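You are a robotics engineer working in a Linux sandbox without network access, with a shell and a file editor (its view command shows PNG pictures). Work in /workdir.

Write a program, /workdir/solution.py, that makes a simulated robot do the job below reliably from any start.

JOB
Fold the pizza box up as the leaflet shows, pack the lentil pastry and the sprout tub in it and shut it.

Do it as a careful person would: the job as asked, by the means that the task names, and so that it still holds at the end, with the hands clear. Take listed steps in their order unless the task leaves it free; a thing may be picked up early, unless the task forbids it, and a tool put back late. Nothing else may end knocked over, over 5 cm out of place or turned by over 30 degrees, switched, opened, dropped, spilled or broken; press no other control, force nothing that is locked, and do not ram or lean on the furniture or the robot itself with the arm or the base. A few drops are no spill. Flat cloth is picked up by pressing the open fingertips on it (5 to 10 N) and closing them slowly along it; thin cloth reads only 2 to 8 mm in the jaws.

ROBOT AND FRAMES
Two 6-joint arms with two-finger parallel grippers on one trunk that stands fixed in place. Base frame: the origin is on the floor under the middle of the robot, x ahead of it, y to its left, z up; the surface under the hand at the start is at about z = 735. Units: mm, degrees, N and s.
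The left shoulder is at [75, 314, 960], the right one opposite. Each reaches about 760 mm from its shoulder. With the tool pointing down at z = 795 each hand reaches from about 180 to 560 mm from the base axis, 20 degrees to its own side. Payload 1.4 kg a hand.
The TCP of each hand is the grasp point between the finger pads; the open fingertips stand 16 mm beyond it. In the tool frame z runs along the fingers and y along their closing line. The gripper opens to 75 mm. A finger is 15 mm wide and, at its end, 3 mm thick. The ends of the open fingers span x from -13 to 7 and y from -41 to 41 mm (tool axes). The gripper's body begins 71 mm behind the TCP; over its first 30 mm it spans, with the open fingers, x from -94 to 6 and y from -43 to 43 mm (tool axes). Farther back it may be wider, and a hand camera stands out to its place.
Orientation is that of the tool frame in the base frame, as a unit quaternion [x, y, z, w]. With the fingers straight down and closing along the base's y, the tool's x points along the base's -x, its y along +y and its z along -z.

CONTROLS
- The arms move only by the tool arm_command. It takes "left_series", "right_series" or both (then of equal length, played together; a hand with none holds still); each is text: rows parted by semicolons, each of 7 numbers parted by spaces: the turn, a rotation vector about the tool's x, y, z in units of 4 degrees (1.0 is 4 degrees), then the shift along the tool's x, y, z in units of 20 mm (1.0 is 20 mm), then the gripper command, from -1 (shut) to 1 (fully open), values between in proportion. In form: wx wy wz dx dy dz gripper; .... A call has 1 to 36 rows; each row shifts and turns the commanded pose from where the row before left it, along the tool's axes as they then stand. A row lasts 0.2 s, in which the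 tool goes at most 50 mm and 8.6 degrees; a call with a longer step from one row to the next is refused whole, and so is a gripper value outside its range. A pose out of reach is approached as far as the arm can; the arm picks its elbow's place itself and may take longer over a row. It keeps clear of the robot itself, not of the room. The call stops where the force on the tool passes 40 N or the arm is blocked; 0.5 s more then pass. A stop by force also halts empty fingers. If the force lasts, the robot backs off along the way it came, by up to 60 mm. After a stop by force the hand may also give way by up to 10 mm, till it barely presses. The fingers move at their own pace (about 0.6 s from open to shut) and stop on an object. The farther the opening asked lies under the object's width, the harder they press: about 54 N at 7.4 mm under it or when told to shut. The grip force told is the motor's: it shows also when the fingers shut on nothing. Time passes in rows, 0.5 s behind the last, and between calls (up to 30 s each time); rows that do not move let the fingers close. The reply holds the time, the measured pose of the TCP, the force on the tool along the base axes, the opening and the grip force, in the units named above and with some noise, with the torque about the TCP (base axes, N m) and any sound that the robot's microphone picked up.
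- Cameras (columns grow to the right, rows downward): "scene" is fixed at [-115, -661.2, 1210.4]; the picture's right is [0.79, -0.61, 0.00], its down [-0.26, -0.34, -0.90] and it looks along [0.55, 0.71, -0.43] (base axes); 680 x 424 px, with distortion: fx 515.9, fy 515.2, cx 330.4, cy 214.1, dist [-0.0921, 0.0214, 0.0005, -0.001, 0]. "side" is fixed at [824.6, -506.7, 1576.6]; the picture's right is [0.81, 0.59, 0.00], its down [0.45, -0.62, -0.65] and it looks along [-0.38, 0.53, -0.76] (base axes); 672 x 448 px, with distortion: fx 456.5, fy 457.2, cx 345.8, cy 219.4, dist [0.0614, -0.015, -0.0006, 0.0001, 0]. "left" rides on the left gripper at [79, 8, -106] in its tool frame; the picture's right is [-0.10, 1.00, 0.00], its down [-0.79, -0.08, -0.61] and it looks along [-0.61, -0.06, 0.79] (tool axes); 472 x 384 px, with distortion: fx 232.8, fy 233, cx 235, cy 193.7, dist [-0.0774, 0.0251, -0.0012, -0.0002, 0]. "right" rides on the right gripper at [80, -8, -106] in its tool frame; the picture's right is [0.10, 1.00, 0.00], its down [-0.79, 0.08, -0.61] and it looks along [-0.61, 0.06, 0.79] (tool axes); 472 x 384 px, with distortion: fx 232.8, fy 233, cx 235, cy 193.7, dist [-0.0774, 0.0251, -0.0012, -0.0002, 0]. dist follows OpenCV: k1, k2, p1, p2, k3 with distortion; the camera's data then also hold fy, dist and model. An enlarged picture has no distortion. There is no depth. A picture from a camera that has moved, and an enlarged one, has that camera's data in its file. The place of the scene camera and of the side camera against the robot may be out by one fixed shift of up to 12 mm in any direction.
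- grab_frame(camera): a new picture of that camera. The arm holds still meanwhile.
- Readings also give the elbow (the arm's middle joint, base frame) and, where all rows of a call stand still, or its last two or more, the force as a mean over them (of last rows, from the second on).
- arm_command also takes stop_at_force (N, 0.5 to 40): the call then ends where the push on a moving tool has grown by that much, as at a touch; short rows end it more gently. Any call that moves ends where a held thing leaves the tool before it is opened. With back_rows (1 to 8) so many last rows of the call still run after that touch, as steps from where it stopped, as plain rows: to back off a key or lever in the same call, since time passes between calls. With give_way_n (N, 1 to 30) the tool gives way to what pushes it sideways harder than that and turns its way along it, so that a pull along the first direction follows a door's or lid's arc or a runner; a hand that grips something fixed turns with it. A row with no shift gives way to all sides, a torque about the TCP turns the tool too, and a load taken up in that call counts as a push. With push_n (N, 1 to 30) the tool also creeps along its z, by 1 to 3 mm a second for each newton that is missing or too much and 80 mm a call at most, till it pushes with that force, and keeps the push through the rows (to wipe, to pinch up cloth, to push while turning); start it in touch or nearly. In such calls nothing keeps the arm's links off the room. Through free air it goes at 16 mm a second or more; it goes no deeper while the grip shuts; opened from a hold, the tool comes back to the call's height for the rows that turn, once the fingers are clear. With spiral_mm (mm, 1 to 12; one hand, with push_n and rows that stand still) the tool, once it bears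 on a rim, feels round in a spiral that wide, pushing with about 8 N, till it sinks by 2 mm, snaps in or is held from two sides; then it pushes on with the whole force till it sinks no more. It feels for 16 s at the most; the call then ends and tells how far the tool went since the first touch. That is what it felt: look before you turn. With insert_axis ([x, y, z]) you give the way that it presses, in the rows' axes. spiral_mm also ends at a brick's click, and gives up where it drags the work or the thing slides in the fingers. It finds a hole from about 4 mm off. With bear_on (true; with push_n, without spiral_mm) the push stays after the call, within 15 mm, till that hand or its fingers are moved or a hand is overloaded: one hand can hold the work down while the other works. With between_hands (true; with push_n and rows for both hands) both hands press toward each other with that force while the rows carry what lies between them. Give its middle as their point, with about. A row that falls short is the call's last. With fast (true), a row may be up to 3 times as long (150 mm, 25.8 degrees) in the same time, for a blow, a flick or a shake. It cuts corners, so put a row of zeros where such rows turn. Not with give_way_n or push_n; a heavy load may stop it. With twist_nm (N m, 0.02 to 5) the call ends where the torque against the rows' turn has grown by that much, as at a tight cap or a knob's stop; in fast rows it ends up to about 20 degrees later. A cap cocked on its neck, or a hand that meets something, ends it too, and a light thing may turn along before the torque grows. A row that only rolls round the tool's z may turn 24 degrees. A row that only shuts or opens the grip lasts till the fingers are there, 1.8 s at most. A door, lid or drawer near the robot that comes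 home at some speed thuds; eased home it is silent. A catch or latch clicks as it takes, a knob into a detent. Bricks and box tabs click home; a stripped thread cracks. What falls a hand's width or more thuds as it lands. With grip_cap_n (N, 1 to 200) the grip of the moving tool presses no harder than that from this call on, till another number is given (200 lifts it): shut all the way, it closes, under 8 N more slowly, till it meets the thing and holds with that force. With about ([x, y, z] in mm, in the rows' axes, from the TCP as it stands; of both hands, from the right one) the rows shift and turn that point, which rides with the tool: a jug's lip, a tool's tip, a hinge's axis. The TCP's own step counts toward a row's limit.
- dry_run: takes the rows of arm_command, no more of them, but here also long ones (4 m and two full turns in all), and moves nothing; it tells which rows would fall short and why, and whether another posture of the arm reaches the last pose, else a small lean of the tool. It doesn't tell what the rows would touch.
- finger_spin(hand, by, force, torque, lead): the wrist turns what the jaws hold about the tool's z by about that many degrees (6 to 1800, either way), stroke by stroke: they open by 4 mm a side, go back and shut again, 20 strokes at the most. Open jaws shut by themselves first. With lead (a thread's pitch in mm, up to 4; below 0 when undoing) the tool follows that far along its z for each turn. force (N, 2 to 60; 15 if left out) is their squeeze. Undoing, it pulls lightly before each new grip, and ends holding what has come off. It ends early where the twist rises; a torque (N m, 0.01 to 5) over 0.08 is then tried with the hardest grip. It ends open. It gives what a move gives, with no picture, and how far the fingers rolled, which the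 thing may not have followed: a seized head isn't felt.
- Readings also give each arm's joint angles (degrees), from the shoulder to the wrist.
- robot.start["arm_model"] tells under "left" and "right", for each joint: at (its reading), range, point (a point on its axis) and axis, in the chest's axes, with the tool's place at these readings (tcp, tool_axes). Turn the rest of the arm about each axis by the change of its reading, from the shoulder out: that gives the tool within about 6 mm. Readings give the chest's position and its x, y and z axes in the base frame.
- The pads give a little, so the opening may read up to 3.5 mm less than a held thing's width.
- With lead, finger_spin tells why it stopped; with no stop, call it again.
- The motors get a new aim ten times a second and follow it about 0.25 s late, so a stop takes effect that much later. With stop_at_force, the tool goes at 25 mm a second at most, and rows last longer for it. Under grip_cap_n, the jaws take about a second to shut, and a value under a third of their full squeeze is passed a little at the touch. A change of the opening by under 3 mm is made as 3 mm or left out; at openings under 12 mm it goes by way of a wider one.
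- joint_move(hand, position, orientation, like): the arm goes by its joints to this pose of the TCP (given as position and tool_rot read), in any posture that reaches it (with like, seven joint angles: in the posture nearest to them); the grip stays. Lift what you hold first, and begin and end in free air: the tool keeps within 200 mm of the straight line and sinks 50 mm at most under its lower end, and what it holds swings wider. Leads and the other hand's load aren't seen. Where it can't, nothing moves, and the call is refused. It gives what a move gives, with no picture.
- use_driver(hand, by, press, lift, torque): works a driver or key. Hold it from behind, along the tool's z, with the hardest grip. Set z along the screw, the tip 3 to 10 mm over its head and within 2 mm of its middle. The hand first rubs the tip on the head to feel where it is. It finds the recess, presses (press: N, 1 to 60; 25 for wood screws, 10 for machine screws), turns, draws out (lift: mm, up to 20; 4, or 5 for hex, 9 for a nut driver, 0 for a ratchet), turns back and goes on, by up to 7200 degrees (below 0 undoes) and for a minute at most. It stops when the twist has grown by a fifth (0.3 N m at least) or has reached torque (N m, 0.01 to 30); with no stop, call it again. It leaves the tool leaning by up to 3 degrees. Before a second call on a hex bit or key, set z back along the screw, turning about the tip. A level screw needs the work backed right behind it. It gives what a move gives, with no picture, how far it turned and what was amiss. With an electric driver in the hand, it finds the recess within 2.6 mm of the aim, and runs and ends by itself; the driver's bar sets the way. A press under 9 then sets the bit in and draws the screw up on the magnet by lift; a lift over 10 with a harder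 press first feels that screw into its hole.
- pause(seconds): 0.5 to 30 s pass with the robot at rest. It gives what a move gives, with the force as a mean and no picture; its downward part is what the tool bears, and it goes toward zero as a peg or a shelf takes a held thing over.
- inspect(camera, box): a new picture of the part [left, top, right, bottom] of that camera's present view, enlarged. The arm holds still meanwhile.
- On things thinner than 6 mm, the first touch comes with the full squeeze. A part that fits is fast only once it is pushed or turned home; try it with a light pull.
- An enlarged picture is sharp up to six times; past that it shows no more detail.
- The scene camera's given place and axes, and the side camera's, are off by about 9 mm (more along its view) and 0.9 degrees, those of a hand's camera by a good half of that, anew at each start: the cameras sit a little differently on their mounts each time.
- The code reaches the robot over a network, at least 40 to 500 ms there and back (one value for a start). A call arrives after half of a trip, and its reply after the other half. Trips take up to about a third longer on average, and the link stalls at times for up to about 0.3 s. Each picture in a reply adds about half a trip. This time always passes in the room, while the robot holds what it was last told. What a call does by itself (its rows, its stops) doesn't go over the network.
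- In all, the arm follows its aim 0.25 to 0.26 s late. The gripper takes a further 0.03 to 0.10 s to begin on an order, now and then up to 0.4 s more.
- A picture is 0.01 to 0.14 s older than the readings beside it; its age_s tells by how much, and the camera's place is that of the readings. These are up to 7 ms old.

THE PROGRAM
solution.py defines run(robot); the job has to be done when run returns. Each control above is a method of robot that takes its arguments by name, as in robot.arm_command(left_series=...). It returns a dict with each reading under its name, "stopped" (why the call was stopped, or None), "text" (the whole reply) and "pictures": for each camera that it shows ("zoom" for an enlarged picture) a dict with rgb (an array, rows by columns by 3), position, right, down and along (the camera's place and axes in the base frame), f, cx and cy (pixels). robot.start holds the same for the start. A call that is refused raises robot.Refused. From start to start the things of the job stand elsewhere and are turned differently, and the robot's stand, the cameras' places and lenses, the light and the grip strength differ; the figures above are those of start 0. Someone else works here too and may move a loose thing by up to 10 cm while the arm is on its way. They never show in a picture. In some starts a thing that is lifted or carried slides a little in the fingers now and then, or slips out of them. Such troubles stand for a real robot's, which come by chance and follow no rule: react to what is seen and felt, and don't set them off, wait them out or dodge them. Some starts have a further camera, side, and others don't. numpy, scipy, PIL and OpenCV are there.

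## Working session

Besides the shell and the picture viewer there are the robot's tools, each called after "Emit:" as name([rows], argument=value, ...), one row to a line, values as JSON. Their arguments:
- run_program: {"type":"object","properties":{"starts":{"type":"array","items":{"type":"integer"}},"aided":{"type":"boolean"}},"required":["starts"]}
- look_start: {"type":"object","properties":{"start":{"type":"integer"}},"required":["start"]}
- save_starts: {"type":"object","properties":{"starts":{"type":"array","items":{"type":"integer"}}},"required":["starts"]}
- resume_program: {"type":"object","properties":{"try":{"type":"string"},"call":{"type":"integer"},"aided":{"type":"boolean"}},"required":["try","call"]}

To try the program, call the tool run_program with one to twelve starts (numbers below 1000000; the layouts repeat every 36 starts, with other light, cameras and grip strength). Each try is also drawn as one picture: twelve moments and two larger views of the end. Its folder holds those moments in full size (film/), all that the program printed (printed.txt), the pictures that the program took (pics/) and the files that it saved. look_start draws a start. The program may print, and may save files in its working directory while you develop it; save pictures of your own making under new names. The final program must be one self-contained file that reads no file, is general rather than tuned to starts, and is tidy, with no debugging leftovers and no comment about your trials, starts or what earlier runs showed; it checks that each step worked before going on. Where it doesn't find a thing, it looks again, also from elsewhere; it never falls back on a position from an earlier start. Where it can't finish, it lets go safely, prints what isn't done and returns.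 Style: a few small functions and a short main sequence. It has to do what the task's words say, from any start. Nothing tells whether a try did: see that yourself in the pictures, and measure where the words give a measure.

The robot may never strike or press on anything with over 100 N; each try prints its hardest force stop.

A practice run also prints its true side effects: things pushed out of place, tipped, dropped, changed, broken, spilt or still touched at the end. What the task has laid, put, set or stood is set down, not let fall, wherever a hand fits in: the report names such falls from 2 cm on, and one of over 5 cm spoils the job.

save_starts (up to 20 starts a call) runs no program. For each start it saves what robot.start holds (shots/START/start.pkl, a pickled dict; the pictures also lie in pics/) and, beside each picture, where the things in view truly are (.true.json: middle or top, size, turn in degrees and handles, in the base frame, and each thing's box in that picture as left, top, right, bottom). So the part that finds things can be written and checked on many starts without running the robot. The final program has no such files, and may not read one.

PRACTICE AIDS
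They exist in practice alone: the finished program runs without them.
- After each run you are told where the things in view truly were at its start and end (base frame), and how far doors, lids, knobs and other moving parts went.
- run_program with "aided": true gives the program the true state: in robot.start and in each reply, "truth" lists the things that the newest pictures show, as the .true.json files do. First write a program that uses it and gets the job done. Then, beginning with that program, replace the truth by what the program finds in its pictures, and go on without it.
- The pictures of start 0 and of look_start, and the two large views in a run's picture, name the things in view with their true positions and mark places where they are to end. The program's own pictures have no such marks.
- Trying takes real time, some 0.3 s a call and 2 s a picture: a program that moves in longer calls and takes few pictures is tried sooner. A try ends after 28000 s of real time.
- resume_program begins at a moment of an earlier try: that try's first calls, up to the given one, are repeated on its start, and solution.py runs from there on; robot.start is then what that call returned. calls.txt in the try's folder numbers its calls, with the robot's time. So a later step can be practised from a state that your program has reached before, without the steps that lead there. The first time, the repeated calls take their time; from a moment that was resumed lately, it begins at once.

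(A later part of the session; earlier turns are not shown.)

```bash
cd /workdir && cat dev/dlib.py dev/p1.py dev/p2.py dev/p3.py dev/p6.py dev/q1.py
```

```text
# development helpers (appended to experiments)
import json, pickle, time
from PIL import Image
np.set_printoptions(precision=1,suppress=True,linewidth=200)
DOWN=np.diag([-1.,1,-1])
def read(r,h): return pose(Rotation.from_quat(r[h+'_tool_rot']).as_matrix(),r[h+'_position'])
def drows(A,B,g,step=30,tn=7,n=None):
    D=inv(A)@B
    w=Rotation.from_matrix(D[:3,:3]).as_rotvec()
    n=n or max(1,int(np.ceil(max(np.linalg.norm(D[:3,3])/step,np.degrees(np.linalg.norm(w))/tn))))
    return [list(np.degrees(w/n)/4)+list(Rotation.from_rotvec(w*i/n).as_matrix().T@D[:3,3]/n/20)+[g] for i in range(n)]
def txt(rs): return '; '.join(' '.join(f'{v:.5f}' for v in r) for r in rs)
NAMES={'pizza box right side':'near','pizza box left side':'far','pizza box right front ear':'near front ear','pizza box left front ear':'far front ear','pizza box right back ear':'near back ear','pizza box left back ear':'far back ear','pizza box front wall':'front','pizza box wall top':'top','pizza box inner wall':'inner','pizza box back wall':'back','pizza box lid':'lid','pizza box lid flap':'flap','pizza box right lid wing':'near wing','pizza box left lid wing':'far wing'}
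def truth(r):
    T={t['name']:t for t in r.get('truth') or []}
    out={NAMES[k]:t['now'] for k,t in T.items() if k in NAMES}
    b=T.get('pizza box')
    box=None
    if b: box=[b['centre'][0],b['centre'][1],(b['yaw']%360)-180,b['centre'][2],b['tilt']]
    return box,out
def overlay(belief,view,sc=1):
    poses,seen,points,out,along,free=edge_points(belief,view)
    im=cv2.resize(np.uint8(view.rgb),None,fx=sc,fy=sc,interpolation=cv2.INTER_CUBIC)
    for p in view.pixels(apply(seen,points[free])): cv2.circle(im,tuple(np.round((p+.5)*sc-.5).astype(int)),1 if sc>1 else 0,(255,0,0),-1)
    return im
def tool_at(rig,p,z,x,tip=(0,0,16)):
    """true pose: tool point `tip` at box point p, fingers along z, camera side toward x (box frame)"""
    z=unit(z); x=unit(np.asarray(x,float)-z*(z@x))
    R=np.column_stack([x,np.cross(z,x),z])
    return rig.belief.box()@pose(R,np.asarray(p,float)-R@tip)
def zoom(rig,cam,p,mm=150):
    v=rig.fixed[cam]
    P=apply(inv(rig.belief.camera(v))@rig.belief.box(),p); uv=v.pixels(P); h=mm*v.focal[0]/P[2]
    b=[max(0,uv[0]-h),max(0,uv[1]-h*.63),min(v.size[0],uv[0]+h),min(v.size[1],uv[1]+h*.63)]
    r=rig.robot.inspect(camera=cam,box=[int(x) for x in b]); return r
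def show(rig,tag,p=(0,0,20),mm=170,cams=('scene','side')):
    A={};box=None
    for cam in cams:
        r=zoom(rig,cam,p,mm); b,a=truth(r); A.update(a); box=b or box
    box=box and [round(v,1) for v in box]; last=globals().setdefault('LAST',{}); new={k:round(A[k]) for k in CREASES if k in A and abs(A[k]-last.get(k,0))>=1.5}; last.update(new)
    moved=box and np.abs(np.subtract(box,last.get('box',0))).max()>=1.5
    if moved: last['box']=box
    print(tag,[round(v) for v in box] if moved else '',new); return box,A
def where(rig,h,tag='',tip=(0,0,16)):
    B=inv(rig.belief.box())
    print('  ',tag,h,'tip',apply(B@rig.tool(h),tip),'told',apply(B@rig.told(h),tip),'F',B[:3,:3]@rig.force(h),'open',rig.now[h+'_opening'],rig.now['stopped'] or '',[l for l in rig.now['text'].split('\n') if 'sound' in l or 'heard' in l] or '')
def save(rig,name):
    fx={c:dict(position=v.pose[:3,3],right=v.pose[:3,0],down=v.pose[:3,1],along=v.pose[:3,2],f=v.focal[0],fy=v.focal[1],cx=v.centre[0],cy=v.centre[1],dist=v.dist,size=v.size) for c,v in rig.fixed.items()}
    extra={k:v for k,v in rig.__dict__.items() if k not in ('robot','now','belief','fixed')}
    pickle.dump((rig.belief.x,rig.belief.P,extra,fx),open(name+'.pkl','wb')); print('SAVED',name,'call',rig.robot.n+CALL0)
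CALL0=0
def calibrate(rig):
    b=rig.belief; rig.fixed={c:View(c,p) for c,p in rig.robot.start['pictures'].items() if c not in HANDS}
    box,_=truth(rig.robot.start); b.expect('box',box[:3],[.5,.5,.4])
    for h in ('right','left'):
        sg=1 if h=='right' else -1; V=[];Zs=[]
        for k,(p,z,x) in enumerate((((-30,-40*sg,140),(0,0,-1),(-1,-.5*sg,0)),((-20,-40*sg,90),(.3,.3*sg,-1),(-1,.3*sg,0)),((-30,-30*sg,110),(-.2,.3*sg,-1),(-.3,-sg,0)))):
            rig.go(h,[leaned(rig,h,tool_at(rig,p,z,x))]); Zs.append(rig.picture(h,(125, 90, 345, 255))); V.append(rig.picture(h))
        ok=find_mount(b,h,Zs); out=[]
        for v in V:
            b.expect(h+' slack',0,SLACK); res,i=fit_box(b,v,(40,30,24,24,16,12,8,5,3,3)); out.append('%d/%d'%((res<1.2).sum(),len(res)))
        print(h,ok,b[h+' mount'],out,b[h+' joints'],b[h+' base'])
        rig.park(h)
import builtins
_LOG=open('log.txt','w')
def print(*a,**k): builtins.print(*a,**k,file=_LOG,flush=True)
def leaned(rig,h,T,room=6,tip=(0,0,16)):
    p=apply(T,tip); ax=np.cross(unit((p-arm_base(h)[1])*(1,1,0)),Z)
    for a in range(0,60,2):
        U=about(p,turn(ax,a))@T
        if rig.belief.reading(h,U)[1]>=room: return U
    raise Trouble('no lean')

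class Spy:
    def __init__(s,robot): s.r=robot; s.start=robot.start; s.Refused=robot.Refused; s.n=0; s.f=open('spy.txt','w'); s.raw=open('raw.pkl','wb'); s.rig=None
    def __getattr__(s,name):
        def f(**kw):
            s.n+=1; r=getattr(s.r,name)(**kw)
            keep=[l for l in r['text'].split('\n') if not l.startswith(('chest','left_','right_','t:','left joints','right joints'))]
            builtins.print(s.n,name,{k:(v.count(';')+1 if k.endswith('series') else v) for k,v in kw.items()},r.get('t'),[(h[0],r[h+'_position'],r[h+'_force'],r[h+'_opening']) for h in HANDS if h+'_series' in kw and name!='dry_run'],keep if name not in ('grab_frame','inspect') else '',file=s.f,flush=True)
            keep=[l for l in keep if l and not l.startswith('stops so far')]
            if name in ('arm_command','pause') and keep: print('   #',s.n,' | '.join(keep)[:200])
            if name=='arm_command' and s.rig is not None: pickle.dump((dict(s.rig.aim),{k:v for k,v in r.items() if k not in ('truth','pictures')},kw),s.raw); s.raw.flush()
            return r
        return f
def resume(robot):
    import base64,zlib
    rig=Rig(Spy(robot)); rig.belief.x,rig.belief.P,extra,fx=pickle.loads(zlib.decompress(base64.b64decode(STATE))); rig.__dict__.update(extra); rig.robot.rig=rig
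    rig.fixed={c:View(c,{**d,'rgb':np.zeros((d['size'][1],d['size'][0],3),np.uint8)}) for c,d in fx.items()}
    return rig
def tips(rig,h,tag=''):
    B=inv(rig.belief.box()); o=rig.now[h+'_opening']; T=B@rig.tool(h)
    print('  ',tag,h,apply(T,(0,-o/2,16)),apply(T,(0,o/2,16)),'o',o,'g',rig.now[h+'_grasp_force'],'F',(B[:3,:3]@rig.force(h)).round(),'lag',(apply(B@rig.told(h),(0,0,16))-apply(T,(0,0,16))).round())

def sync(rig,tag,p=(0,0,20),mm=250,cams=('scene',)):
    box,A=show(rig,tag,p,mm,cams)
    if box: rig.belief.expect('box',box[:3],[.5,.5,.4])
    for k,v in A.items(): rig.belief.expect(k,v,.1)
    return A

def clear(rig,poses):
    def row(A,B):
        D=inv(A)@B; return " ".join(f"{v:.5f}" for v in (*rotvec(D[:3,:3])/4,*D[:3,3]/20,1))
    S={}
    for h,path in poses.items():
        R=[rig.aim[h]]+[rig.belief.reading(h,T)[0] for T in path]; S[h+'_series']=';'.join(row(a,b) for a,b in zip(R,R[1:]))
    t=rig.robot.dry_run(**S)['text']; print('   dry',t[:130]); return 'in reach' in t

def begin(robot):
    rig=Rig(Spy(robot)); rig.robot.rig=rig; calibrate(rig); return rig
def note(rig,st,tag,finger=0):
    h=st.hand; a=st.read(rig.tool(h),finger); b=st.read(rig.told(h),finger)
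    print('   %s e %.1f at %.1f %.1f | told %+.0f %+.0f %+.0f'%(tag,*a,*(np.array(b)-a)),'o',rig.width(h),'g',rig.now[h+'_grasp_force'],'F',(st.frame[:3,:3].T@rig.force(h)).round(),rig.now['stopped'] or '')
def peek(rig,st,tag,upd=False,cams=('scene',)):
    p=apply(inv(rig.belief.box())@st.frame,(0,0,20))
    return (sync if upd else show)(rig,tag,p,200 if upd else 110,cams)
def desc(st): return f'{st.name} {st.hand} side {st.side} along {st.along} lean {st.lean}'
def pry(rig,name,alongs,tilt,cap,press=27,length=None,step=5,hands=HANDS):
    L=length or panel_length(name); th=sum(rig.belief[n][0] for n in ([name,'top'] if name=='inner' else [name]))
    reach=L*np.cos(np.radians(th))+CARD/2*np.sin(np.radians(th)); a=67-reach
    st=best_stance(rig,name,alongs,[0],lambda s:[s.pose(e,-a,up,-34) for e,up in ((88,20),(88,-10),(90+tilt,-12))],hands)
    h=st.hand; print('pry',desc(st),'from %.0f'%th,'room %.0f'%rig.room(h,[st.pose(90+tilt,-a,-12,-34)]))
    T=lambda e,up,o: st.pose(e,-a-.7*max(0,e-90),CARD/2+up,-o/2)
    rig.travel(h,[T(88.3,35,75),T(88.3,9,75)],75)
    up=-press/2.3; rig.move(h,[T(88.3,up,75)],step=6); up+=(rig.force(h)[2]-press)/2.5
    rig.move(h,[T(88.3,up,72)]+[T(88.3,up,67)]*4,0,grip_cap_n=7.5); note(rig,st,'closed',-rig.width(h)/2)
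    e=88.3; rig.move(h,[T(e,up,rig.width(h))],0,grip_cap_n=cap); o0=rig.width(h)
    for goal in np.linspace(90,90+tilt,int(np.ceil(tilt/step))+1)[1:]:
        up+=(rig.force(h)[2]-press)/4-.2*step
        behind=e-st.read(rig.tool(h))[0]; e=goal+np.clip(behind,-6,6)
        rig.move(h,[T(e,up,rig.width(h)-.8)],0); note(rig,st,'tilt',-rig.width(h)/2)
        if rig.width(h)<35 or rig.now['stopped']: break
    peek(rig,st,'  top')
    o=rig.width(h)
    e1,out,_=st.read(rig.tool(h),-o/2); U=lambda e,up: st.pose(e,out,up,-o/2-7)
    rig.play({h:[(T(e,up,o),o+8),(between(T(e,up,o+14),U(e1,2),.5),o+14),(U(e1,4),o+14),(U(e1-4,14),o+14),(U(100,45),o+14)]},grip_cap_n=200)
    peek(rig,st,'  rest',True)
def swing(rig,name,alongs,top,length=None,hands=HANDS,hold=0):
    L=length or panel_length(name); th=sum(rig.belief[n][0] for n in ([name,'top'] if name=='inner' else [name]))
    e0=max(th,min(th+38,75))
    st=best_stance(rig,name,alongs,range(-30,31,10),lambda s:[s.holding(e,r) for e,r in ((e0,65),(e0,20),(90,25),(top,25))],hands)
    h=st.hand; print('swing',desc(st),'from %.0f'%th,'room',[round(rig.room(h,[st.holding(e,25)])) for e in (e0,90,top)])
    s,c=np.sin(np.radians(e0)),np.cos(np.radians(e0)); edge=L*np.array([np.cos(np.radians(th)),np.sin(np.radians(th))])
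    along=np.array([c,s]); out=np.array([s,-c])
    depth=28
    while tip_height(st.pose(e0,*(edge-depth*along+6*out)),0)<2.5: depth-=.5
    o=min(75,2*(depth*np.tan(np.radians(e0-th))+9))
    tipB=edge-depth*along
    rig.travel(h,[st.pose(e0,*(tipB+6*out+k*along),o/2) for k in (25,0)],o); note(rig,st,'astride depth %.0f'%depth,o/2)
    track=[]
    for t in np.linspace(th,e0,7 if e0-th>15 else 2):
        edge=L*np.array([np.cos(np.radians(t)),np.sin(np.radians(t))]); w=depth*np.sin(np.radians(e0-t))+2
        track.append((st.pose(e0,*(edge-depth*along),w/2),w-2))
    track+=[(track[-1][0],0)]*2
    rig.play({h:track}); note(rig,st,'gripped'); peek(rig,st,'  gripped',True)
    if not 1<rig.width(h)<5: rig.move(h,[st.holding(e0,80)],40); return None
    st.locate(); r=np.hypot(*st.read(rig.tool(h))[1:])
    rig.move(h,[st.holding(e,r-1.5) for e in np.linspace(e0,top,14)]); note(rig,st,'top r %.0f'%r); peek(rig,st,'  top')
    if hold: rig.robot.pause(seconds=hold)
    back=.62*(top-12)
    rig.move(h,[st.holding(e,r) for e in np.linspace(top,back,10)]); st.r=r; st.e=back
    return st
def let_go(rig,st):
    if globals().get('MOCK'): rig.belief.expect(st.name,st.e,.1)
    rig.play({st.hand:[(rig.told(st.hand),25)]*2+[(st.holding(st.e,70),25)]}); peek(rig,st,'  rest',True)
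def slide_box(rig,st,place):
    D=pose(turn(Z,place[2]),(*place[:2],TABLE))@inv(rig.belief.box()); T=rig.told(st.hand)
    rig.go(st.hand,[shifted(T,(0,0,2)),shifted(D@T,(0,0,2)),D@T],step=15); rig.belief.expect('box',place,[3,3,2]); peek(rig,st,'  slid',True); st.locate()
def lift(rig,name,alongs,goal=23,**kw):
    for k in range(5):
        th=sum(rig.belief[n][0] for n in ([name,'top'] if name=='inner' else [name]))
        if th>=goal or (globals().get('MOCK') and k==2): rig.belief.expect(name,max(th,goal) if name!='inner' else rig.belief[name][0],.1); return
        pry(rig,name,alongs,*((21,14) if th<4 else (30,11)),**kw)
FINGER=np.array([(x,y,z) for y in (-3.5,3.5) for x,z in ((6,16),(-4.5,16),(6,-9),(-30,-9))])
def upright(rig,lean_x,lean_y,yaw=0):
    """box-frame rotation: fingers down, camera to the robot; the wrist leans toward the robot by lean_x and to +y by lean_y"""
    return turn(X,-lean_y)@turn(Y,-lean_x)@turn(Z,yaw)@DOWN
def at(rig,R,p,point=TIP): return rig.belief.box()@pose(R,np.asarray(p,float)-R@point)
def plant(rig,h,y,press=28,x=0,lean=12):
    sg=-arm_base(h)[0]
    R=max((upright(rig,lx,sg*lean) for lx in (0,8,16,24)),key=lambda R:min(8,rig.room(h,[at(rig,R,(x,y,z)) for z in (-10,50)])))
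    rig.travel(h,[at(rig,R,(x,y,z)) for z in (40,12)],0)
    z=CARD-press/2.5; rig.move(h,[at(rig,R,(x,y,z))],step=6)
    for k in range(2):
        z+=(rig.force(h)[2]-press)/3; rig.move(h,[at(rig,R,(x,y,z))])
    where(rig,h,'planted')
def unplant(rig,h):
    rig.move(h,[shifted(rig.tool(h),(0,0,z)) for z in (3,15,60)])
def push_ear(rig,h,s,e,top=155):
    name=f"{SIDE[s]} {'front' if e>0 else 'back'} ear"; wall=min(rig.belief[SIDE[s]][0],90)
    def path(R):
        out=[]
        for phi in [-20]+list(np.linspace(0,top,12)):
            c=np.array([s*(SIDE_X+40*np.cos(np.radians(wall))*max(0,1-phi/200)),e*EAR_Y,0])
            way=np.array([-s*np.sin(np.radians(phi)),e*np.cos(np.radians(phi)),0]); n=np.array([-s*np.cos(np.radians(phi)),-e*np.sin(np.radians(phi)),0])
            P=FINGER@R.T-R@TIP; d=P@n; w=np.exp((d-d.max())/4); touch=(w@P/w.sum()); touch=touch+n*(d.max()-touch@n)
            p=c+36*way-touch-n*CARD/2; p[2]=24; out.append(at(rig,R,p))
        return [shifted(out[0],(0,0,45))]+out
    R=max((upright(rig,lx,e*12,yw) for yw in (0,-30*e,-60*e) for lx in (0,8,-8,16,-16,24)),key=lambda R:min(8,rig.room(h,path(R))))
    P=path(R); print('ear',name,h,'room %.0f'%rig.room(h,P))
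    rig.travel(h,P[:2],0); rig.move(h,P[2:],step=10); where(rig,h,'pushed'); show(rig,'  top',(s*60,e*80,20),120,('scene','side'))
    rig.move(h,P[-2:-8:-1]+[shifted(P[-7],(0,0,50))],step=15); sync(rig,'  rest',(0,0,20),250,('scene','side'))
def roll_ear(rig,h,s,e,top=162):
    name=f"{SIDE[s]} {'front' if e>0 else 'back'} ear"; th=rig.belief[name][0]; r=42; depth=17
    rig.belief.expect(SIDE[s],87,5)
    def merit(st,e0):
        return min(8,rig.room(h,[st.holding(a,r) for a in (e0,60,105,top)]))-abs(abs(st.lean)-90)/20-(e0-th)/10
    st,e0=max(((Stance(rig.belief,name,h,side,s*(132.7-depth),-s*e*lean),th+more) for side in (1,-1) for lean in (60,75,90,105) for more in (0,10,20,30)),key=lambda c:merit(*c))
    print('ear',desc(st),'e0 %.0f'%e0,'room %.0f'%rig.room(h,[st.holding(a,r) for a in (e0,60,105,top)]))
    up=st.frame[:3,1]*np.sign(st.frame[2,1])
    T=st.pose(e0,r*np.cos(np.radians(th)),r*np.sin(np.radians(th)))
    rig.travel(h,[shifted(T,up*40),T],36)
    rig.play({h:[(T,20),(between(T,st.holding(e0,r),.5),8),(st.holding(e0,r),0),(st.holding(e0,r),0)]}); note(rig,st,'gripped')
    rig.move(h,[st.holding(a,r) for a in np.linspace(e0,top,16)]); note(rig,st,'top'); peek(rig,st,'  top',cams=('scene','side'))
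    rig.robot.pause(seconds=5); back=.62*(top-16)
    rig.move(h,[st.holding(a,r) for a in np.linspace(top,back,8)]); T=rig.told(h)
    rig.play({h:[(T,20),(T,20),(shifted(T,up*40),20)]}); peek(rig,st,'  rest',True,('scene','side'))
from itertools import product
def standing(b): 
    P=panel_poses(b.angles()); return [n for n in PANELS if P[n][2,2]<.95]
def press_pose(rig,h,spots,others=(),box=None):
    sg=-arm_base(h)[0]; B=rig.belief.box(); up=standing(rig.belief); best=[]
    for spot,yaw,lx,ly in product(spots,(0,-45,45,-90,90),(0,15,30,-15),(0,12,24)):
        R=turn(X,-sg*ly)@turn(Y,-lx)@turn(Z,yaw)@DOWN; U=pose(R,(*spot,CARD)-R@TIP); T=B@U
        cost=np.hypot(lx,ly)/8+abs(yaw)/60+np.hypot(*np.subtract(spot,spots[0]))/15
        if others: cost+=max(0,25-hands_apart(T,others))
        best.append((cost,T,U))
    def full(c):
        cost,T,U=c; poses=[shifted(T,Z*z) for z in (-12,50)]+([box@U] if box is not None else [])
        return cost+max(0,8-rig.room(h,poses))+(max(0,8-card_gap(rig.belief,[T],up)) if up else 0)
    best.sort(key=lambda c:c[0]); top=(1e9,None)
    for c in best:
        if c[0]>=top[0]: break
        top=min(top,(full(c),c[1]),key=lambda t:t[0])
    T=top[1]; print('press',h,'cost %.1f'%top[0],apply(inv(B)@T,TIP),(inv(B)@T)[:3,2].round(2)*10,(inv(B)@T)[:3,0].round(2)*10,'apart %.0f'%(hands_apart(T,others) if others else 0))
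    return T
def press(rig,h,T,force):
    rig.travel(h,[shifted(T,Z*45),shifted(T,Z*10)],0)
    z=-force/2.6; rig.move(h,[shifted(T,Z*z)],step=6)
    for k in range(2):
        z+=(rig.force(h)[2]-force)/3; rig.move(h,[shifted(T,Z*z)])
    where(rig,h,'pressed')
def drag(rig,place):
    goal=pose(turn(Z,place[2]),(*place[:2],TABLE))
    T={h:press_pose(rig,h,[(0,y)],box=goal) for h,y in (('left',115),('right',-170))}
    for h in HANDS: press(rig,h,T[h],14)
    B=rig.belief.box(); held={h:inv(B)@rig.tool(h) for h in HANDS}; off={h:rig.told(h)[:3,3]-rig.tool(h)[:3,3] for h in HANDS}
    n=int(max(gap(B@held[h],goal@held[h])[0] for h in HANDS)/35)+1
    for share in [*np.linspace(0,1,n+1)[1:],1,1]:
        want={h:between(B,goal,share)@held[h] for h in HANDS}
        rig.play({h:[(shifted(want[h],off[h]),0)] for h in HANDS},step=8)
        for h in HANDS:
            off[h][:2]+=.6*(want[h]-rig.tool(h))[:2,3]; off[h][2]+=(rig.force(h)[2]-14)/4
        print('   drag %.2f'%share,*[((want[h]-rig.tool(h))[:3,3],rig.force(h)) for h in HANDS])
    for h in HANDS: unplant(rig,h)
    rig.belief.expect('box',place,[5,5,3]); sync(rig,'dragged')
def lift_edge(rig,st,L,push,top):
    h=st.hand; T=lambda out,up: st.pose(90,out,up,-3)
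    rig.travel(h,[T(L+5,30),T(L+5,6)],0); rig.move(h,[T(L+5,-4.5)],step=4); note(rig,st,'down',-3)
    deep=12
    for k in range(3):
        rig.move(h,[T(L-deep,-3.5)],step=5); F=st.frame[:3,0]@rig.force(h); note(rig,st,'bite %.0f'%deep,-3)
        if F>push-1: break
        deep=min(32,deep+(push-F)*2)
    rig.move(h,[T(L-deep,z) for z in (-2.5,-1.5,-.5,.5,1.5,2.5)]+[T(*(L*u(a)+(-deep,1))) for a in np.arange(4,top,4)]); note(rig,st,'top',-3); peek(rig,st,'  top')
    rig.move(h,[T(*(L*u(a)+(-d,0))) for a,d in ((top-10,deep/2),(top-20,0),(top-22,-20))],step=10); peek(rig,st,'  rest',True)
def wall_path(st,th,top):
    L=panel_length(st.name); P=[]
    for a in np.linspace(th,top,15):
        r=np.interp(a,(25,80),(L-22,L-12)) ; p=r*u(a)+CARD/2*u(a-90)
        if a<90: p=np.array([L*u(a)[0]+CARD/2*u(a)[1],max(5,L*u(a)[1]-11)])
        P.append(st.pose(90,*p,-3))
    return P
def raise_wall(rig,s):
    name=SIDE[s]; h='right'; L=WALL
    first=best_stance(rig,name,(-40,-20,0,20),(0,-10,10),lambda t:[t.pose(90,L+5,up,-3) for up in (-5,40)],(h,))
    second=max((Stance(rig.belief,name,h,side,-55,lean) for side in (1,-1) for lean in (-25,25)),key=lambda t:min(8,rig.room(h,wall_path(t,20,163)))-t.pose(90,0,0)[1,2]*-10)
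    print('wall',desc(first),desc(second),rig.room(h,[first.pose(90,L+5,0,-3)]),rig.room(h,wall_path(second,20,163)))
    others=[first.pose(90,*(L*u(a)-(5,0)),-3) for a in (0,55)]+wall_path(second,20,163)[::2]
    press(rig,'left',press_pose(rig,'left',[(-s*x,first.along+y) for y in (20,40,60) for x in (30,0,50)],others),30); save(rig,name+'0')
    for k in range(3):
        if rig.belief[name][0]>18: break
        first.locate(); lift_edge(rig,first,L,10,58)
        if globals().get('MOCK'): rig.belief.expect(name,24,.1)
    second.locate(); P=wall_path(second,rig.belief[name][0],163); out=second.frame[:3,0]
    rig.travel(h,[shifted(P[0],out*6+Z*25),shifted(P[0],out*6)],0)
    lead(rig,h,[(T,0) for T in P+P[-1:]],4,lambda i:(note(rig,second,'key',-3),peek(rig,second,'   ')))
    rig.robot.pause(seconds=4); rig.move(h,P[-2:5:-1]+[shifted(P[6],out*8+Z*40)],step=15); peek(rig,second,'  rest',True)
    unplant(rig,'left'); rig.park('right')
def u(a): return np.array([np.cos(np.radians(a)),np.sin(np.radians(a))])
def lead(rig,h,track,chunk=3,log=None,**kw):
    off=np.zeros(3)
    for i in range(0,len(track),chunk):
        part=track[i:i+chunk]
        rig.play({h:[(shifted(T,off),o) for T,o in part]},step=10,**kw)
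        off=np.clip(off+.8*(part[-1][0][:3,3]-rig.tool(h)[:3,3]),-20,20)
        if log: log(i+len(part)-1)
        if rig.now['stopped']: break
    return off
BOTH=('scene','side')
def raise_front(rig,h='left',top=86):
    st=best_stance(rig,'front',(0,),(0,),lambda s:[s.pose(90,100,0)],(h,))
    def E(f,deep): b=min(f,12)*.6; return (WALL*u(f)+6.7*u(f+b)+(45.3-deep)*u(f+2*b))
    T=lambda p: st.pose(90,*p,-3)
    rig.travel(h,[T((104,30)),T((104,6))],0); rig.move(h,[T((104,-4))],step=4); note(rig,st,'down',-3)
    rig.move(h,[T((87,z)) for z in (-4,-3,-2,-1,0,1,2,3,4,6,8)]); note(rig,st,'bit',-3)
    lead(rig,h,[(T(E(f,11+f/12)+(0,1)),0) for f in [*np.linspace(6,top,17),top]],6,lambda i:(note(rig,st,'key',-3),peek(rig,st,'   ')))
    rig.move(h,[T(E(f,d)) for f,d in ((70,14),(55,10),(45,0),(40,-15))],step=12); rig.belief.expect('front',43,8); peek(rig,st,'  rest',True,BOTH)
def crease_top(rig,h='left',lean=20,r=5,f1=20,t1=118):
    b=rig.belief; f,t,i=(b[n][0] for n in ('front','top','inner'))
    st=Stance(b,'front',h,1,0,lean)
    H=lambda f,t,r=r: st.pose(f+t,*(WALL*u(f)+r*u(f+t)))
    print('crease_top room',rig.room(h,[H(f,t+i),H(f1,t1)]))
    rig.travel(h,[H(f,t+i,75),H(f,t+i,40),H(f,t+i)],30); note(rig,st,'astride'); 
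    rig.move(h,[H(f,t+i)]*2,0); note(rig,st,'gripped'); peek(rig,st,'  gripped',cams=BOTH)
    lead(rig,h,[(H(*k),0) for k in [*np.linspace((f,t+i),(f1,t1),15),(f1,t1)]],4,lambda i:(note(rig,st,'key'),peek(rig,st,'   ')))
    rig.robot.pause(seconds=4); f2,t2=50,.62*(t1-16)
    rig.move(h,[H(*k) for k in np.linspace((f1,t1),(f2,t2),8)]); peek(rig,st,'  back')
    rig.play({h:[(H(f2,t2),20),(H(f2,t2),34),(H(f2,t2,75),34)]}); b.expect('top',62,8); peek(rig,st,'  rest',True,BOTH)
def clamp_front(rig,h='left'):
    b=rig.belief; f0,t0,i0=(b[n][0] for n in ('front','top','inner'))
    def face(f,r,off=0): return r*u(f)+(CARD/2+off)*u(f-90)
    def jaws(st,f,t,i,r,hh,off=0):
        a=face(f,hh); c=WALL*u(f)+6.7*u(f+t)+face(f+t+i,r,off); d=a-c; o=np.hypot(*d)
        return st.pose(90+np.degrees(np.arctan2(d[1],d[0])),*a,o/2),o
    keys=[(77,t0,i0,36,29,3),(78,72,3,34,29),(80,80,4,34,29),(82,86,6,34,29),(84,90,10,34,29),(84,91,20,33,28),(85,92,30,33,26),(85,92,40,33,23),(86,92,50,33,20),(87,92,60,34,16),(88,92,70,35,13),(89,91,78,36,11.5)]
    keys=[(f,t,max(i,i0),*k) for f,t,i,*k in keys]
    def track(st):
        return [(st.pose(32,*face(f,29),37.5),75) for f in np.linspace(f0,76,4)],[jaws(st,*k) for k in keys]
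    st=best_stance(rig,'front',(0,),range(-30,31,10),lambda s:[T for K in track(s) for T,_ in K],(h,)); A,K=track(st)
    print('clamp',desc(st),'room %.0f'%rig.room(h,[T for T,_ in A+K]),[(round(st.read(T)[0]),round(o)) for T,o in K])
    T=st.pose(32,*face(f0,29,6),37.5)
    rig.travel(h,[shifted(T@pose(p=(0,0,-60)),Z*5),T],75)
    def log(i): note(rig,st,'key %d'%(i-len(A)),rig.width(h)/2); peek(rig,st,'    ',cams=BOTH)
    lead(rig,h,A+K,1,lambda i: log(i) if i>=3 and i%2==0 else None)
    T=st.pose(91,-3.4,11)
    rig.move(h,[T,T],14); note(rig,st,'near'); peek(rig,st,'    ',cams=BOTH)
    rig.move(h,[T,T],0); note(rig,st,'pinched'); peek(rig,st,'    ',cams=BOTH)
    rig.move(h,[shifted(T,-5*Z)],0); note(rig,st,'down'); peek(rig,st,'    ',cams=BOTH)
    rig.play({h:[(T,30),(T,30),(shifted(T,Z*70),30)]},grip_cap_n=200); peek(rig,st,'  rest',True,BOTH)
```

```bash
cd /workdir && cat src/b_kin.py src/c_belief.py src/d_vision.py src/e_fit.py; cat dev/mk.sh dev/log.sh dev/st.py dev/mock.py dev/lib1.py
```

```text
# ---------------------------------------------------------------- the arms' geometry

TABLE = 735.0
LIMITS = np.array([[-148, 173], [-88, 118], [2, 175], [-88, 88], [2, 178], [-118, 118]], float)
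UPPER_ARM, FOREARM, WRIST, TCP = 264.0, np.array([-60.0, 0, 245]), 74.0, np.array([44.0, 0, 166.3])
OPEN = 75.0
MOUNT = {"left": pose(turn(Z, 95.6) @ turn(X, -37.74), (79.5, 7.8, -107.4)),
         "right": pose(turn(Z, 84.4) @ turn(X, -37.74), (79.5, -7.8, -105.8))}


def arm_base(hand):
    sign = 1 if hand == "right" else -1
    return sign, np.array([60.0, -300 * sign, 960])


def arm_frames(hand, q):
    """The frames of the six joints and of the tool."""
    sign, base = arm_base(hand)
    links = [pose(turn(Z, sign * q[0]), base), pose(turn(Y, q[1]), 20 * X), pose(turn(Y, q[2]), UPPER_ARM * Z),
             pose(turn(Y, q[3]), FOREARM), pose(turn(X, sign * (q[4] - 90)), WRIST * Z),
             pose(turn(Z, sign * q[5])), pose(p=TCP)]
    for i in range(1, len(links)):
        links[i] = links[i - 1] @ links[i]
    return links


def arm_joints(hand, tool):
    """The joint angles for a tool pose, and the room (degrees) left to their limits: below 0 is out of reach."""
    sign, base = arm_base(hand)
    wrist = apply(tool, -TCP) - base
    heading = np.degrees(np.arctan2(wrist[1], wrist[0]))
    R = turn(Z, -heading) @ tool[:3, :3]
    pitch, lean, roll = np.arctan2(R[0, 2], R[2, 2]), -np.arcsin(np.clip(R[1, 2], -1, 1)), np.arctan2(R[1, 0], R[1, 1])
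    out, up = np.hypot(*wrist[:2]) - 20 - WRIST * np.sin(pitch), wrist[2] - WRIST * np.cos(pitch)
    fore = np.linalg.norm(FOREARM)
    cosine = (out ** 2 + up ** 2 - UPPER_ARM ** 2 - fore ** 2) / (2 * UPPER_ARM * fore)
    bend = np.arccos(np.clip(cosine, -1, 1))
    shoulder = np.arctan2(out, up) - np.arctan2(fore * np.sin(bend), UPPER_ARM + fore * np.cos(bend))
    elbow = bend + np.arctan2(-FOREARM[0], FOREARM[2])
    q = np.degrees([0, shoulder, elbow, pitch % (2 * np.pi) - shoulder - elbow, sign * lean, sign * roll])
    q += [sign * heading, 0, 0, 0, 90, 0]
    stretch = (0.97 - cosine) * 100
    return q, min((q - LIMITS[:, 0]).min(), (LIMITS[:, 1] - q).min(), stretch)


def tool_pose(reply, hand):
    return pose(Rotation.from_quat(reply[hand + "_tool_rot"]).as_matrix(), reply[hand + "_position"])


# ---------------------------------------------------------------- what is known, and how well

CREASES = [name for name in PANELS if name != "base"]
SLACK = np.array([1.0, 1.0, 1.0, 0.3, 0.3, 0.3])


def nudge(x):
    return pose(from_rotvec(x[3:]), x[:3])


class Belief:
    """A Kalman filter over the box, its creases, the arms' reading errors and the cameras' mounts."""

    def __init__(self):
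        spreads = {"box": [30, 30, 10], "creases": [0.05] * len(CREASES)}
        for camera in ("scene", "side"):
            spreads[camera] = [9, 9, 9, 0.8, 0.8, 0.8]
        for hand in HANDS:
            spreads[hand + " joints"] = [1.2, 1.5, 2, 3, 2, 3]
            spreads[hand + " base"] = [10, 8, 8]
            spreads[hand + " slack"] = SLACK
            spreads[hand + " mount"] = [5, 4, 5, 0.5, 0.5, 0.5]
        ends = np.cumsum([len(s) for s in spreads.values()])
        self.at = {name: np.arange(end - len(s), end) for (name, s), end in zip(spreads.items(), ends)}
        self.at.update({name: self.at["creases"][i:i + 1] for i, name in enumerate(CREASES)})
        self.x = np.zeros(ends[-1])
        self.P = np.diag(np.concatenate(list(spreads.values())) ** 2.0)

    def __getitem__(self, name):
        return self.x[self.at[name]]

    def expect(self, name, value, spread):
        """Forget what was known of this part and take it to be `value`, give or take `spread`."""
        i = self.at[name]
        self.x[i] = value
        self.P[i, :] = self.P[:, i] = 0
        self.P[i, i] = np.square(spread)

    def loosen(self, name, spread):
        i = self.at[name]
        self.P[i, i] += np.square(spread)

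    def spread(self, name):
        return np.sqrt(np.diag(self.P)[self.at[name]])

    def box(self):
        x, y, yaw = self["box"]
        return pose(turn(Z, yaw), (x, y, TABLE))

    def angles(self):
        return dict(zip(CREASES, self["creases"]))

    def tool(self, hand, read):
        """Where the tool truly is when it reads like this."""
        q = arm_joints(hand, read)[0]
        T = arm_frames(hand, q + self[hand + " joints"])[-1]
        slack = self[hand + " slack"]
        return pose(from_rotvec(slack[3:]) @ T[:3, :3], T[:3, 3] + self[hand + " base"] + slack[:3])

    def reading(self, hand, tool):
        """What the tool has to read to be truly at this pose, and the room to the joints' limits there."""
        slack = self[hand + " slack"]
        T = pose(from_rotvec(-slack[3:]) @ tool[:3, :3], tool[:3, 3] - self[hand + " base"] - slack[:3])
        q, room = arm_joints(hand, T)
        read = arm_frames(hand, q - self[hand + " joints"])[-1]
        return read, min(room, arm_joints(hand, read)[1])

    def camera(self, view):
        if view.name not in HANDS:
            return view.pose @ nudge(self[view.name])
        return self.tool(view.name, view.pose @ inv(MOUNT[view.name])) @ self.mount(view.name)

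    def mount(self, hand):
        return MOUNT[hand] @ nudge(self[hand + " mount"])

    def slopes(self, f, names):
        """The slopes of f() along the named parts of the state."""
        here = f()
        J = np.zeros((len(here), len(self.x)))
        for i in np.concatenate([self.at[name] for name in names]):
            self.x[i] += 0.01
            J[:, i] = (f() - here) / 0.01
            self.x[i] -= 0.01
        return J

    def correct(self, J, miss, noise):
        K = self.P @ J.T @ np.linalg.inv(J @ self.P @ J.T + np.eye(len(miss)) * np.square(noise))
        self.x += K @ miss
        self.P -= K @ J @ self.P
        self.P = (self.P + self.P.T) / 2


# ---------------------------------------------------------------- pictures

class View:
    """One picture with its camera's data."""

    def __init__(self, name, picture):
        self.name = name
        self.rgb = cv2.GaussianBlur(picture["rgb"].astype(np.float32), (0, 0), 0.7)
        self.size = np.array(self.rgb.shape[1::-1])
        axes = np.column_stack([picture[k] for k in ("right", "down", "along")])
        self.pose = pose(Rotation.from_matrix(axes).as_matrix(), picture["position"])
        self.focal = np.array([picture["f"], picture.get("fy", picture["f"])])
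        self.centre = np.array([picture["cx"], picture["cy"]])
        self.dist = np.array(picture.get("dist", np.zeros(5)), float)

    def pixels(self, points):
        """Where points, given in the camera's frame, fall in the picture."""
        n = points[..., :2] / np.maximum(points[..., 2:], 1e-3)
        x, y = n[..., :1], n[..., 1:]
        r2 = np.minimum(x * x + y * y, 3.0)
        k1, k2, p1, p2, k3 = self.dist
        skew = np.concatenate([2 * p1 * x * y + p2 * (r2 + 2 * x * x), p1 * (r2 + 2 * y * y) + 2 * p2 * x * y], -1)
        return (n * (1 + k1 * r2 + k2 * r2 ** 2 + k3 * r2 ** 3) + skew) * self.focal + self.centre

    def shows(self, points, border=3):
        uv = self.pixels(points)
        return (points[..., 2] > 15) & (uv >= border).all(-1) & (uv < self.size - border).all(-1)

    def colours(self, uv):
        uv = uv.astype(np.float32)
        return cv2.remap(self.rgb, uv[..., 0], uv[..., 1], cv2.INTER_LINEAR, borderMode=cv2.BORDER_REPLICATE)


def outline_samples(step=5.0):
    """Points along the cut edges of the blank: panel, place, outward way."""
    outlines = [np.float32(panel[3]) for panel in PANELS.values()]
    found = []
    for k, outline in enumerate(outlines):
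        for a, b in zip(outline, np.roll(outline, -1, 0)):
            out = np.sign(cv2.contourArea(outline, True)) * unit(b - a)[::-1] * (1, -1)
            count = int(np.linalg.norm(b - a) / step)
            for p in (a + (b - a) * (i + 0.5) / count for i in range(count)):
                if all(cv2.pointPolygonTest(o, tuple(map(float, p + out)), False) < 0 for o in outlines):
                    found.append((k, *p, *out))
    for x in np.r_[-63:-30:5, 33:66:5]:
        found += [(0, x, 82.3, 0, 1), (0, x, 87.0, 0, -1)]
    found = np.array(found)
    return found[:, 0].astype(int), found[:, 1:3], found[:, 3:]


EDGE_PANEL, EDGE_POINT, EDGE_OUT = outline_samples()


# ---------------------------------------------------------------- fitting the box to a picture

FINGERTIPS = np.array([[5.7, -40.0, 16.5], [5.7, 40.0, 16.5]])
HULLS = [cv2.convexHull(np.float32(panel[3]))[:, 0].astype(float) for panel in PANELS.values()]


def lineage(name):
    return [] if name == "base" else [name] + lineage(PANELS[name][0])


CARRIES = np.array([[crease in lineage(name) for crease in CREASES] for name in PANELS])


def card_hits(poses, eye, points):
    """For each panel and each ray from the eye through a point: how far along the ray (1 is the point) they meet."""
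    hits = np.full((len(poses), len(points)), np.inf)
    for k, (T, hull) in enumerate(zip(poses, HULLS)):
        a, b = apply(inv(T), eye), apply(inv(T), points)
        share = (CARD / 2 - a[2]) / (b[:, 2] - a[2] + 1e-9)
        p = a[:2] + share[:, None] * (b[:, :2] - a[:2])
        sides, to = np.roll(hull, -1, 0) - hull, p[:, None] - hull
        inside = (sides[:, 0] * to[..., 1] - sides[:, 1] * to[..., 0] >= 0).all(1)
        hits[k, inside & (share > 0)] = share[inside & (share > 0)]
    return hits


def edge_points(belief, view):
    """The card's edge points in the camera's frame, with their outward ways, and which of them are in view."""
    poses = np.array(list(panel_poses(belief.angles()).values()))
    seen = inv(belief.camera(view)) @ belief.box()
    eye = inv(seen)[:3, 3]
    T = poses[EDGE_PANEL]
    normal, out = T[:, :3, 2], np.einsum("nij,nj->ni", T[:, :3, :2], EDGE_OUT)
    middle = np.einsum("nij,nj->ni", T[:, :3, :2], EDGE_POINT) + T[:, :3, 3] + normal * CARD / 2
    points = middle + normal * np.sign(((eye - middle) * normal).sum(1, keepdims=True)) * CARD / 2
    hits = card_hits(poses, eye, points)
    hits[EDGE_PANEL, np.arange(len(points))] = np.inf
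    free = (hits.min(0) > 1) & view.shows(apply(seen, points))
    return poses, seen, points, out, np.cross(out, normal), free


def fit_box(belief, view, reach=(24, 24, 16, 12, 8, 5, 3, 3)):
    """Correct the belief so that the card's edges lie on those of the picture."""
    x0, P0 = belief.x.copy(), belief.P.copy()
    parts = ["box"] + [name for name in belief.at if name.startswith(view.name)]
    miss, J, step, i = np.zeros(0), np.zeros((0, len(x0))), np.zeros(len(x0)), np.zeros(0, int)
    for far in reach:
        poses, seen, points, out, along, free = edge_points(belief, view)
        if free.sum() < 10:
            break
        i = np.flatnonzero(free)
        uv = view.pixels(apply(seen, points[i]))
        slope = np.stack([view.pixels(apply(seen, points[i] + d * 0.01)) - uv for d in np.eye(3)], -1) / 0.01
        across = unit(np.einsum("nij,nj->ni", slope, along[i]))[:, ::-1] * (1, -1)
        across *= np.sign((np.einsum("nij,nj->ni", slope, out[i]) * across).sum(1, keepdims=True))
        pull = np.einsum("ni,nij->nj", across, slope)
        offsets = np.arange(-far - 1, far + 1.01, 0.5)
        colour = view.colours(uv[:, None] + across[:, None] * offsets[:, None])
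        blue = colour[..., 2]
        score = (blue[:, :-4] - blue[:, 4:]) / (blue[:, :-4] + 20)
        black = colour.max(-1) < 45
        wide = cv2.dilate(cv2.erode(black.astype(np.uint8), np.ones((1, min(13, 2 * far)))), np.ones((1, 25)))
        score[wide[:, 2:-2] > 0] = 0
        offsets = offsets[2:-2]
        k = np.clip(np.argmax(score * np.exp(-0.5 * (offsets / far) ** 2), 1), 1, len(offsets) - 2)
        a, b, c = (score[np.arange(len(i)), k + d] for d in (-1, 0, 1))
        miss = offsets[k] + 0.5 * np.clip(0.5 * (a - c) / np.minimum(a - 2 * b + c, -1e-6), -1, 1)
        good = b > 0.12

        def moved():
            D = inv(seen) @ inv(belief.camera(view)) @ belief.box()
            return np.r_[D[:3, 3], np.radians(rotvec(D[:3, :3]))]

        J = np.c_[pull, np.cross(points[i], pull)] @ belief.slopes(moved, parts)
        for j, name in enumerate(CREASES):
            _, point, way, _ = PANELS[name]
            swing = np.cross(poses[j + 1, :3, :3] @ np.cross(way, Z), points[i] - apply(poses[j + 1], (*point, CARD / 2)))
            J[:, belief.at[name][0]] = np.radians((swing * pull).sum(1)) * CARRIES[EDGE_PANEL[i], j]
        J, miss, i = J[good], miss[good], i[good]
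        miss, step = miss + J @ (belief.x - x0), belief.x - x0
        for round_ in range(10):
            left = miss - J @ step
            weight = 1 / (1 + (left / max(0.7, far * 0.6 * 0.75 ** round_)) ** 2) ** 2 / max(1.5, far) ** 2
            P = np.linalg.solve(np.eye(len(x0)) + P0 @ (J.T * weight) @ J, P0)
            step = P @ J.T @ (weight * miss)
        belief.x, belief.P = x0 + step, (P + P.T) / 2
    return np.abs(miss - J @ step), i


def fingertip(view, near, half):
    """The top of the dark finger that stands near this pixel, or None."""
    corner = np.maximum(np.round(near).astype(int) - half, 0)
    patch = view.rgb[corner[1]:corner[1] + 2 * half, corner[0]:corner[0] + 2 * half].mean(-1)
    dark, light = np.percentile(patch, 5), np.median(patch[:half // 2])
    blobs = cv2.connectedComponents(np.uint8(patch < (dark + light) / 2))[1]
    finger = np.bincount(blobs[-1], minlength=2)[1:].argmax() + 1
    rows, columns = np.nonzero(blobs == finger)
    if light < dark + 35 or len(rows) < 20 or rows.min() == 0:
        return None
    return corner + (columns[rows < rows.min() + half / 12].mean(), rows.min() - 0.5)


def find_mount(belief, hand, views):
    """Learn how the hand's camera sits from where these pictures show the open fingertips."""
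    def expected():
        return views[0].pixels(apply(inv(belief.mount(hand)), FINGERTIPS)).ravel()

    found = [[fingertip(view, near, 60) for view in views] for near in expected().reshape(2, 2)]
    found = [[tip for tip in tips if tip is not None] for tips in found]
    if not all(found):
        return False
    tips = [sorted(tips, key=lambda tip: tip[1])[len(tips) // 2] for tips in found]
    belief.correct(belief.slopes(expected, [hand + " mount"]), np.ravel(tips) - expected(), 1.0)
    return True
#!/bin/bash
# mk.sh experiment.py : library + experiment -> solution.py
cd /workdir; cat src/[a-y]_*.py dev/dlib.py "$@" > solution.py; python3 -m py_compile solution.py
#!/bin/bash
cd /workdir; for d in $(ls -d runs/* | tail -${1:-1}); do echo $d; sed "s/'//g; s/near /n/g; s/far /f/g; s/front ear/FE/g; s/back ear/BE/g; s/: /:/g; s/, /,/g; s/; the commanded pose.*//" $d/log.txt | cut -c1-${2:-160}; done
"""st.py RUN NAME : write dev/state.py holding the saved belief, print the call number"""
import sys,re,base64,zlib,glob
run=glob.glob(f'/workdir/runs/{sys.argv[1]}*')[0]
n=re.findall(rf'SAVED {sys.argv[2]} call (\d+)',open(run+'/log.txt').read())[-1]
open('/workdir/dev/state.py','w').write(f"STATE={base64.b64encode(zlib.compress(open(f'{run}/{sys.argv[2]}.pkl','rb').read()))!r}\nCALL0={n}\n"); print(run,'call',n)
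"""kinematic mock: python3 dev/mock.py START  (runs solution.py; pictures are blank)"""
import sys,os,pickle,json,glob,runpy,numpy as np
from scipy.spatial.transform import Rotation as Rot
class Mock:
    class Refused(Exception): pass
    def __init__(s,n,G,start=None):
        s.G=G; s.start=start or pickle.load(open(f'/workdir/shots/{n}/start.pkl','rb'))
        if start is None: s.start['truth']=[t for f in glob.glob(f'/workdir/shots/{n}/pics/*.true.json') for t in json.load(open(f))['things']]
        s.first=pickle.load(open(f'/workdir/shots/{n}/start.pkl','rb'))
        s.T={h:G['tool_pose'](s.start,h) for h in ('left','right')}; s.o={h:75. for h in s.T}; s.n=0; s.t=0; s.trace=[]
    def reply(s):
        r=dict(stopped=None,text='',pictures={},t=s.t,truth=[])
        for h,T in s.T.items():
            r[h+'_position']=T[:3,3].tolist(); r[h+'_tool_rot']=Rot.from_matrix(T[:3,:3]).as_quat().tolist(); r[h+'_force']=[0,0,0]; r[h+'_moment']=[0,0,0]; r[h+'_opening']=max(s.o[h],2.2); r[h+'_grasp_force']=0
        return r
    def arm_command(s,left_series=None,right_series=None,**kw):
        s.n+=1
        S={h:[list(map(float,r.split())) for r in t.split(';')] for h,t in (('left',left_series),('right',right_series)) if t}
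        assert len({len(v) for v in S.values()})==1
        n=len(list(S.values())[0]); assert n<=36; s.t+=n*.2+.7
        for i in range(n):
            for h,R in S.items():
                r=np.array(R[i]); assert abs(r[6])<=1 and np.linalg.norm(r[:3])*4<=8.6 and np.linalg.norm(r[3:6])*20<=50,r
                s.T[h]=s.T[h]@s.G['pose'](s.G['from_rotvec'](r[:3]*4),r[3:6]*20); s.o[h]=(r[6]+1)*37.5
            s.trace.append((s.n,dict(s.T),dict(s.o)))
        return s.reply()
    def dry_run(s,**kw): s.n+=1; return dict(text='every row is in reach',stopped=None)
    def pause(s,seconds): s.n+=1; s.t+=seconds; return s.reply()
    def pic(s,c):
        p=dict(s.first['pictures'][c]); p['rgb']=np.full_like(p['rgb'],128)
        if c in s.T:
            C=s.T[c]@s.G['MOUNT'][c]; p.update(position=C[:3,3],right=C[:3,0],down=C[:3,1],along=C[:3,2])
        return p
    def grab_frame(s,camera): s.n+=1; return dict(pictures={camera:s.pic(camera)},text='',stopped=None,truth=[])
    def inspect(s,camera,box): s.n+=1; return dict(pictures={'zoom':s.pic(camera)},text='',stopped=None,truth=[])
if __name__=='__main__':
    os.makedirs('/tmp/mock',exist_ok=True); os.chdir('/tmp/mock')
    G=runpy.run_path('/workdir/solution.py'); G['run'].__globals__['MOCK']=True
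    m=Mock(int(sys.argv[1]),G)
    if 'STATE' in G:
        import zlib,base64
        m.start['truth']=[]; ex=pickle.loads(zlib.decompress(base64.b64decode(G['STATE'])))[2]; m.T=dict(ex['aim']); m.o=dict(ex['opening']); m.start.update({k:v for k,v in m.reply().items() if k not in('truth','pictures')})
    if 1: G['run'](m); print('mock ok',m.n,'calls',round(m.t),'s')
import pickle,re,numpy as np,glob
exec(''.join(open(f).read() for f in sorted(glob.glob('/workdir/src/[a-y]_*.py'))))
np.set_printoptions(precision=1,suppress=True,linewidth=200)
class R0(Rig):
    def __init__(s,box=(372,-60,0)): s.belief=Belief(); s.belief.expect('box',box,1)
def u(a): return np.array([np.cos(np.radians(a)),np.sin(np.radians(a))])
```

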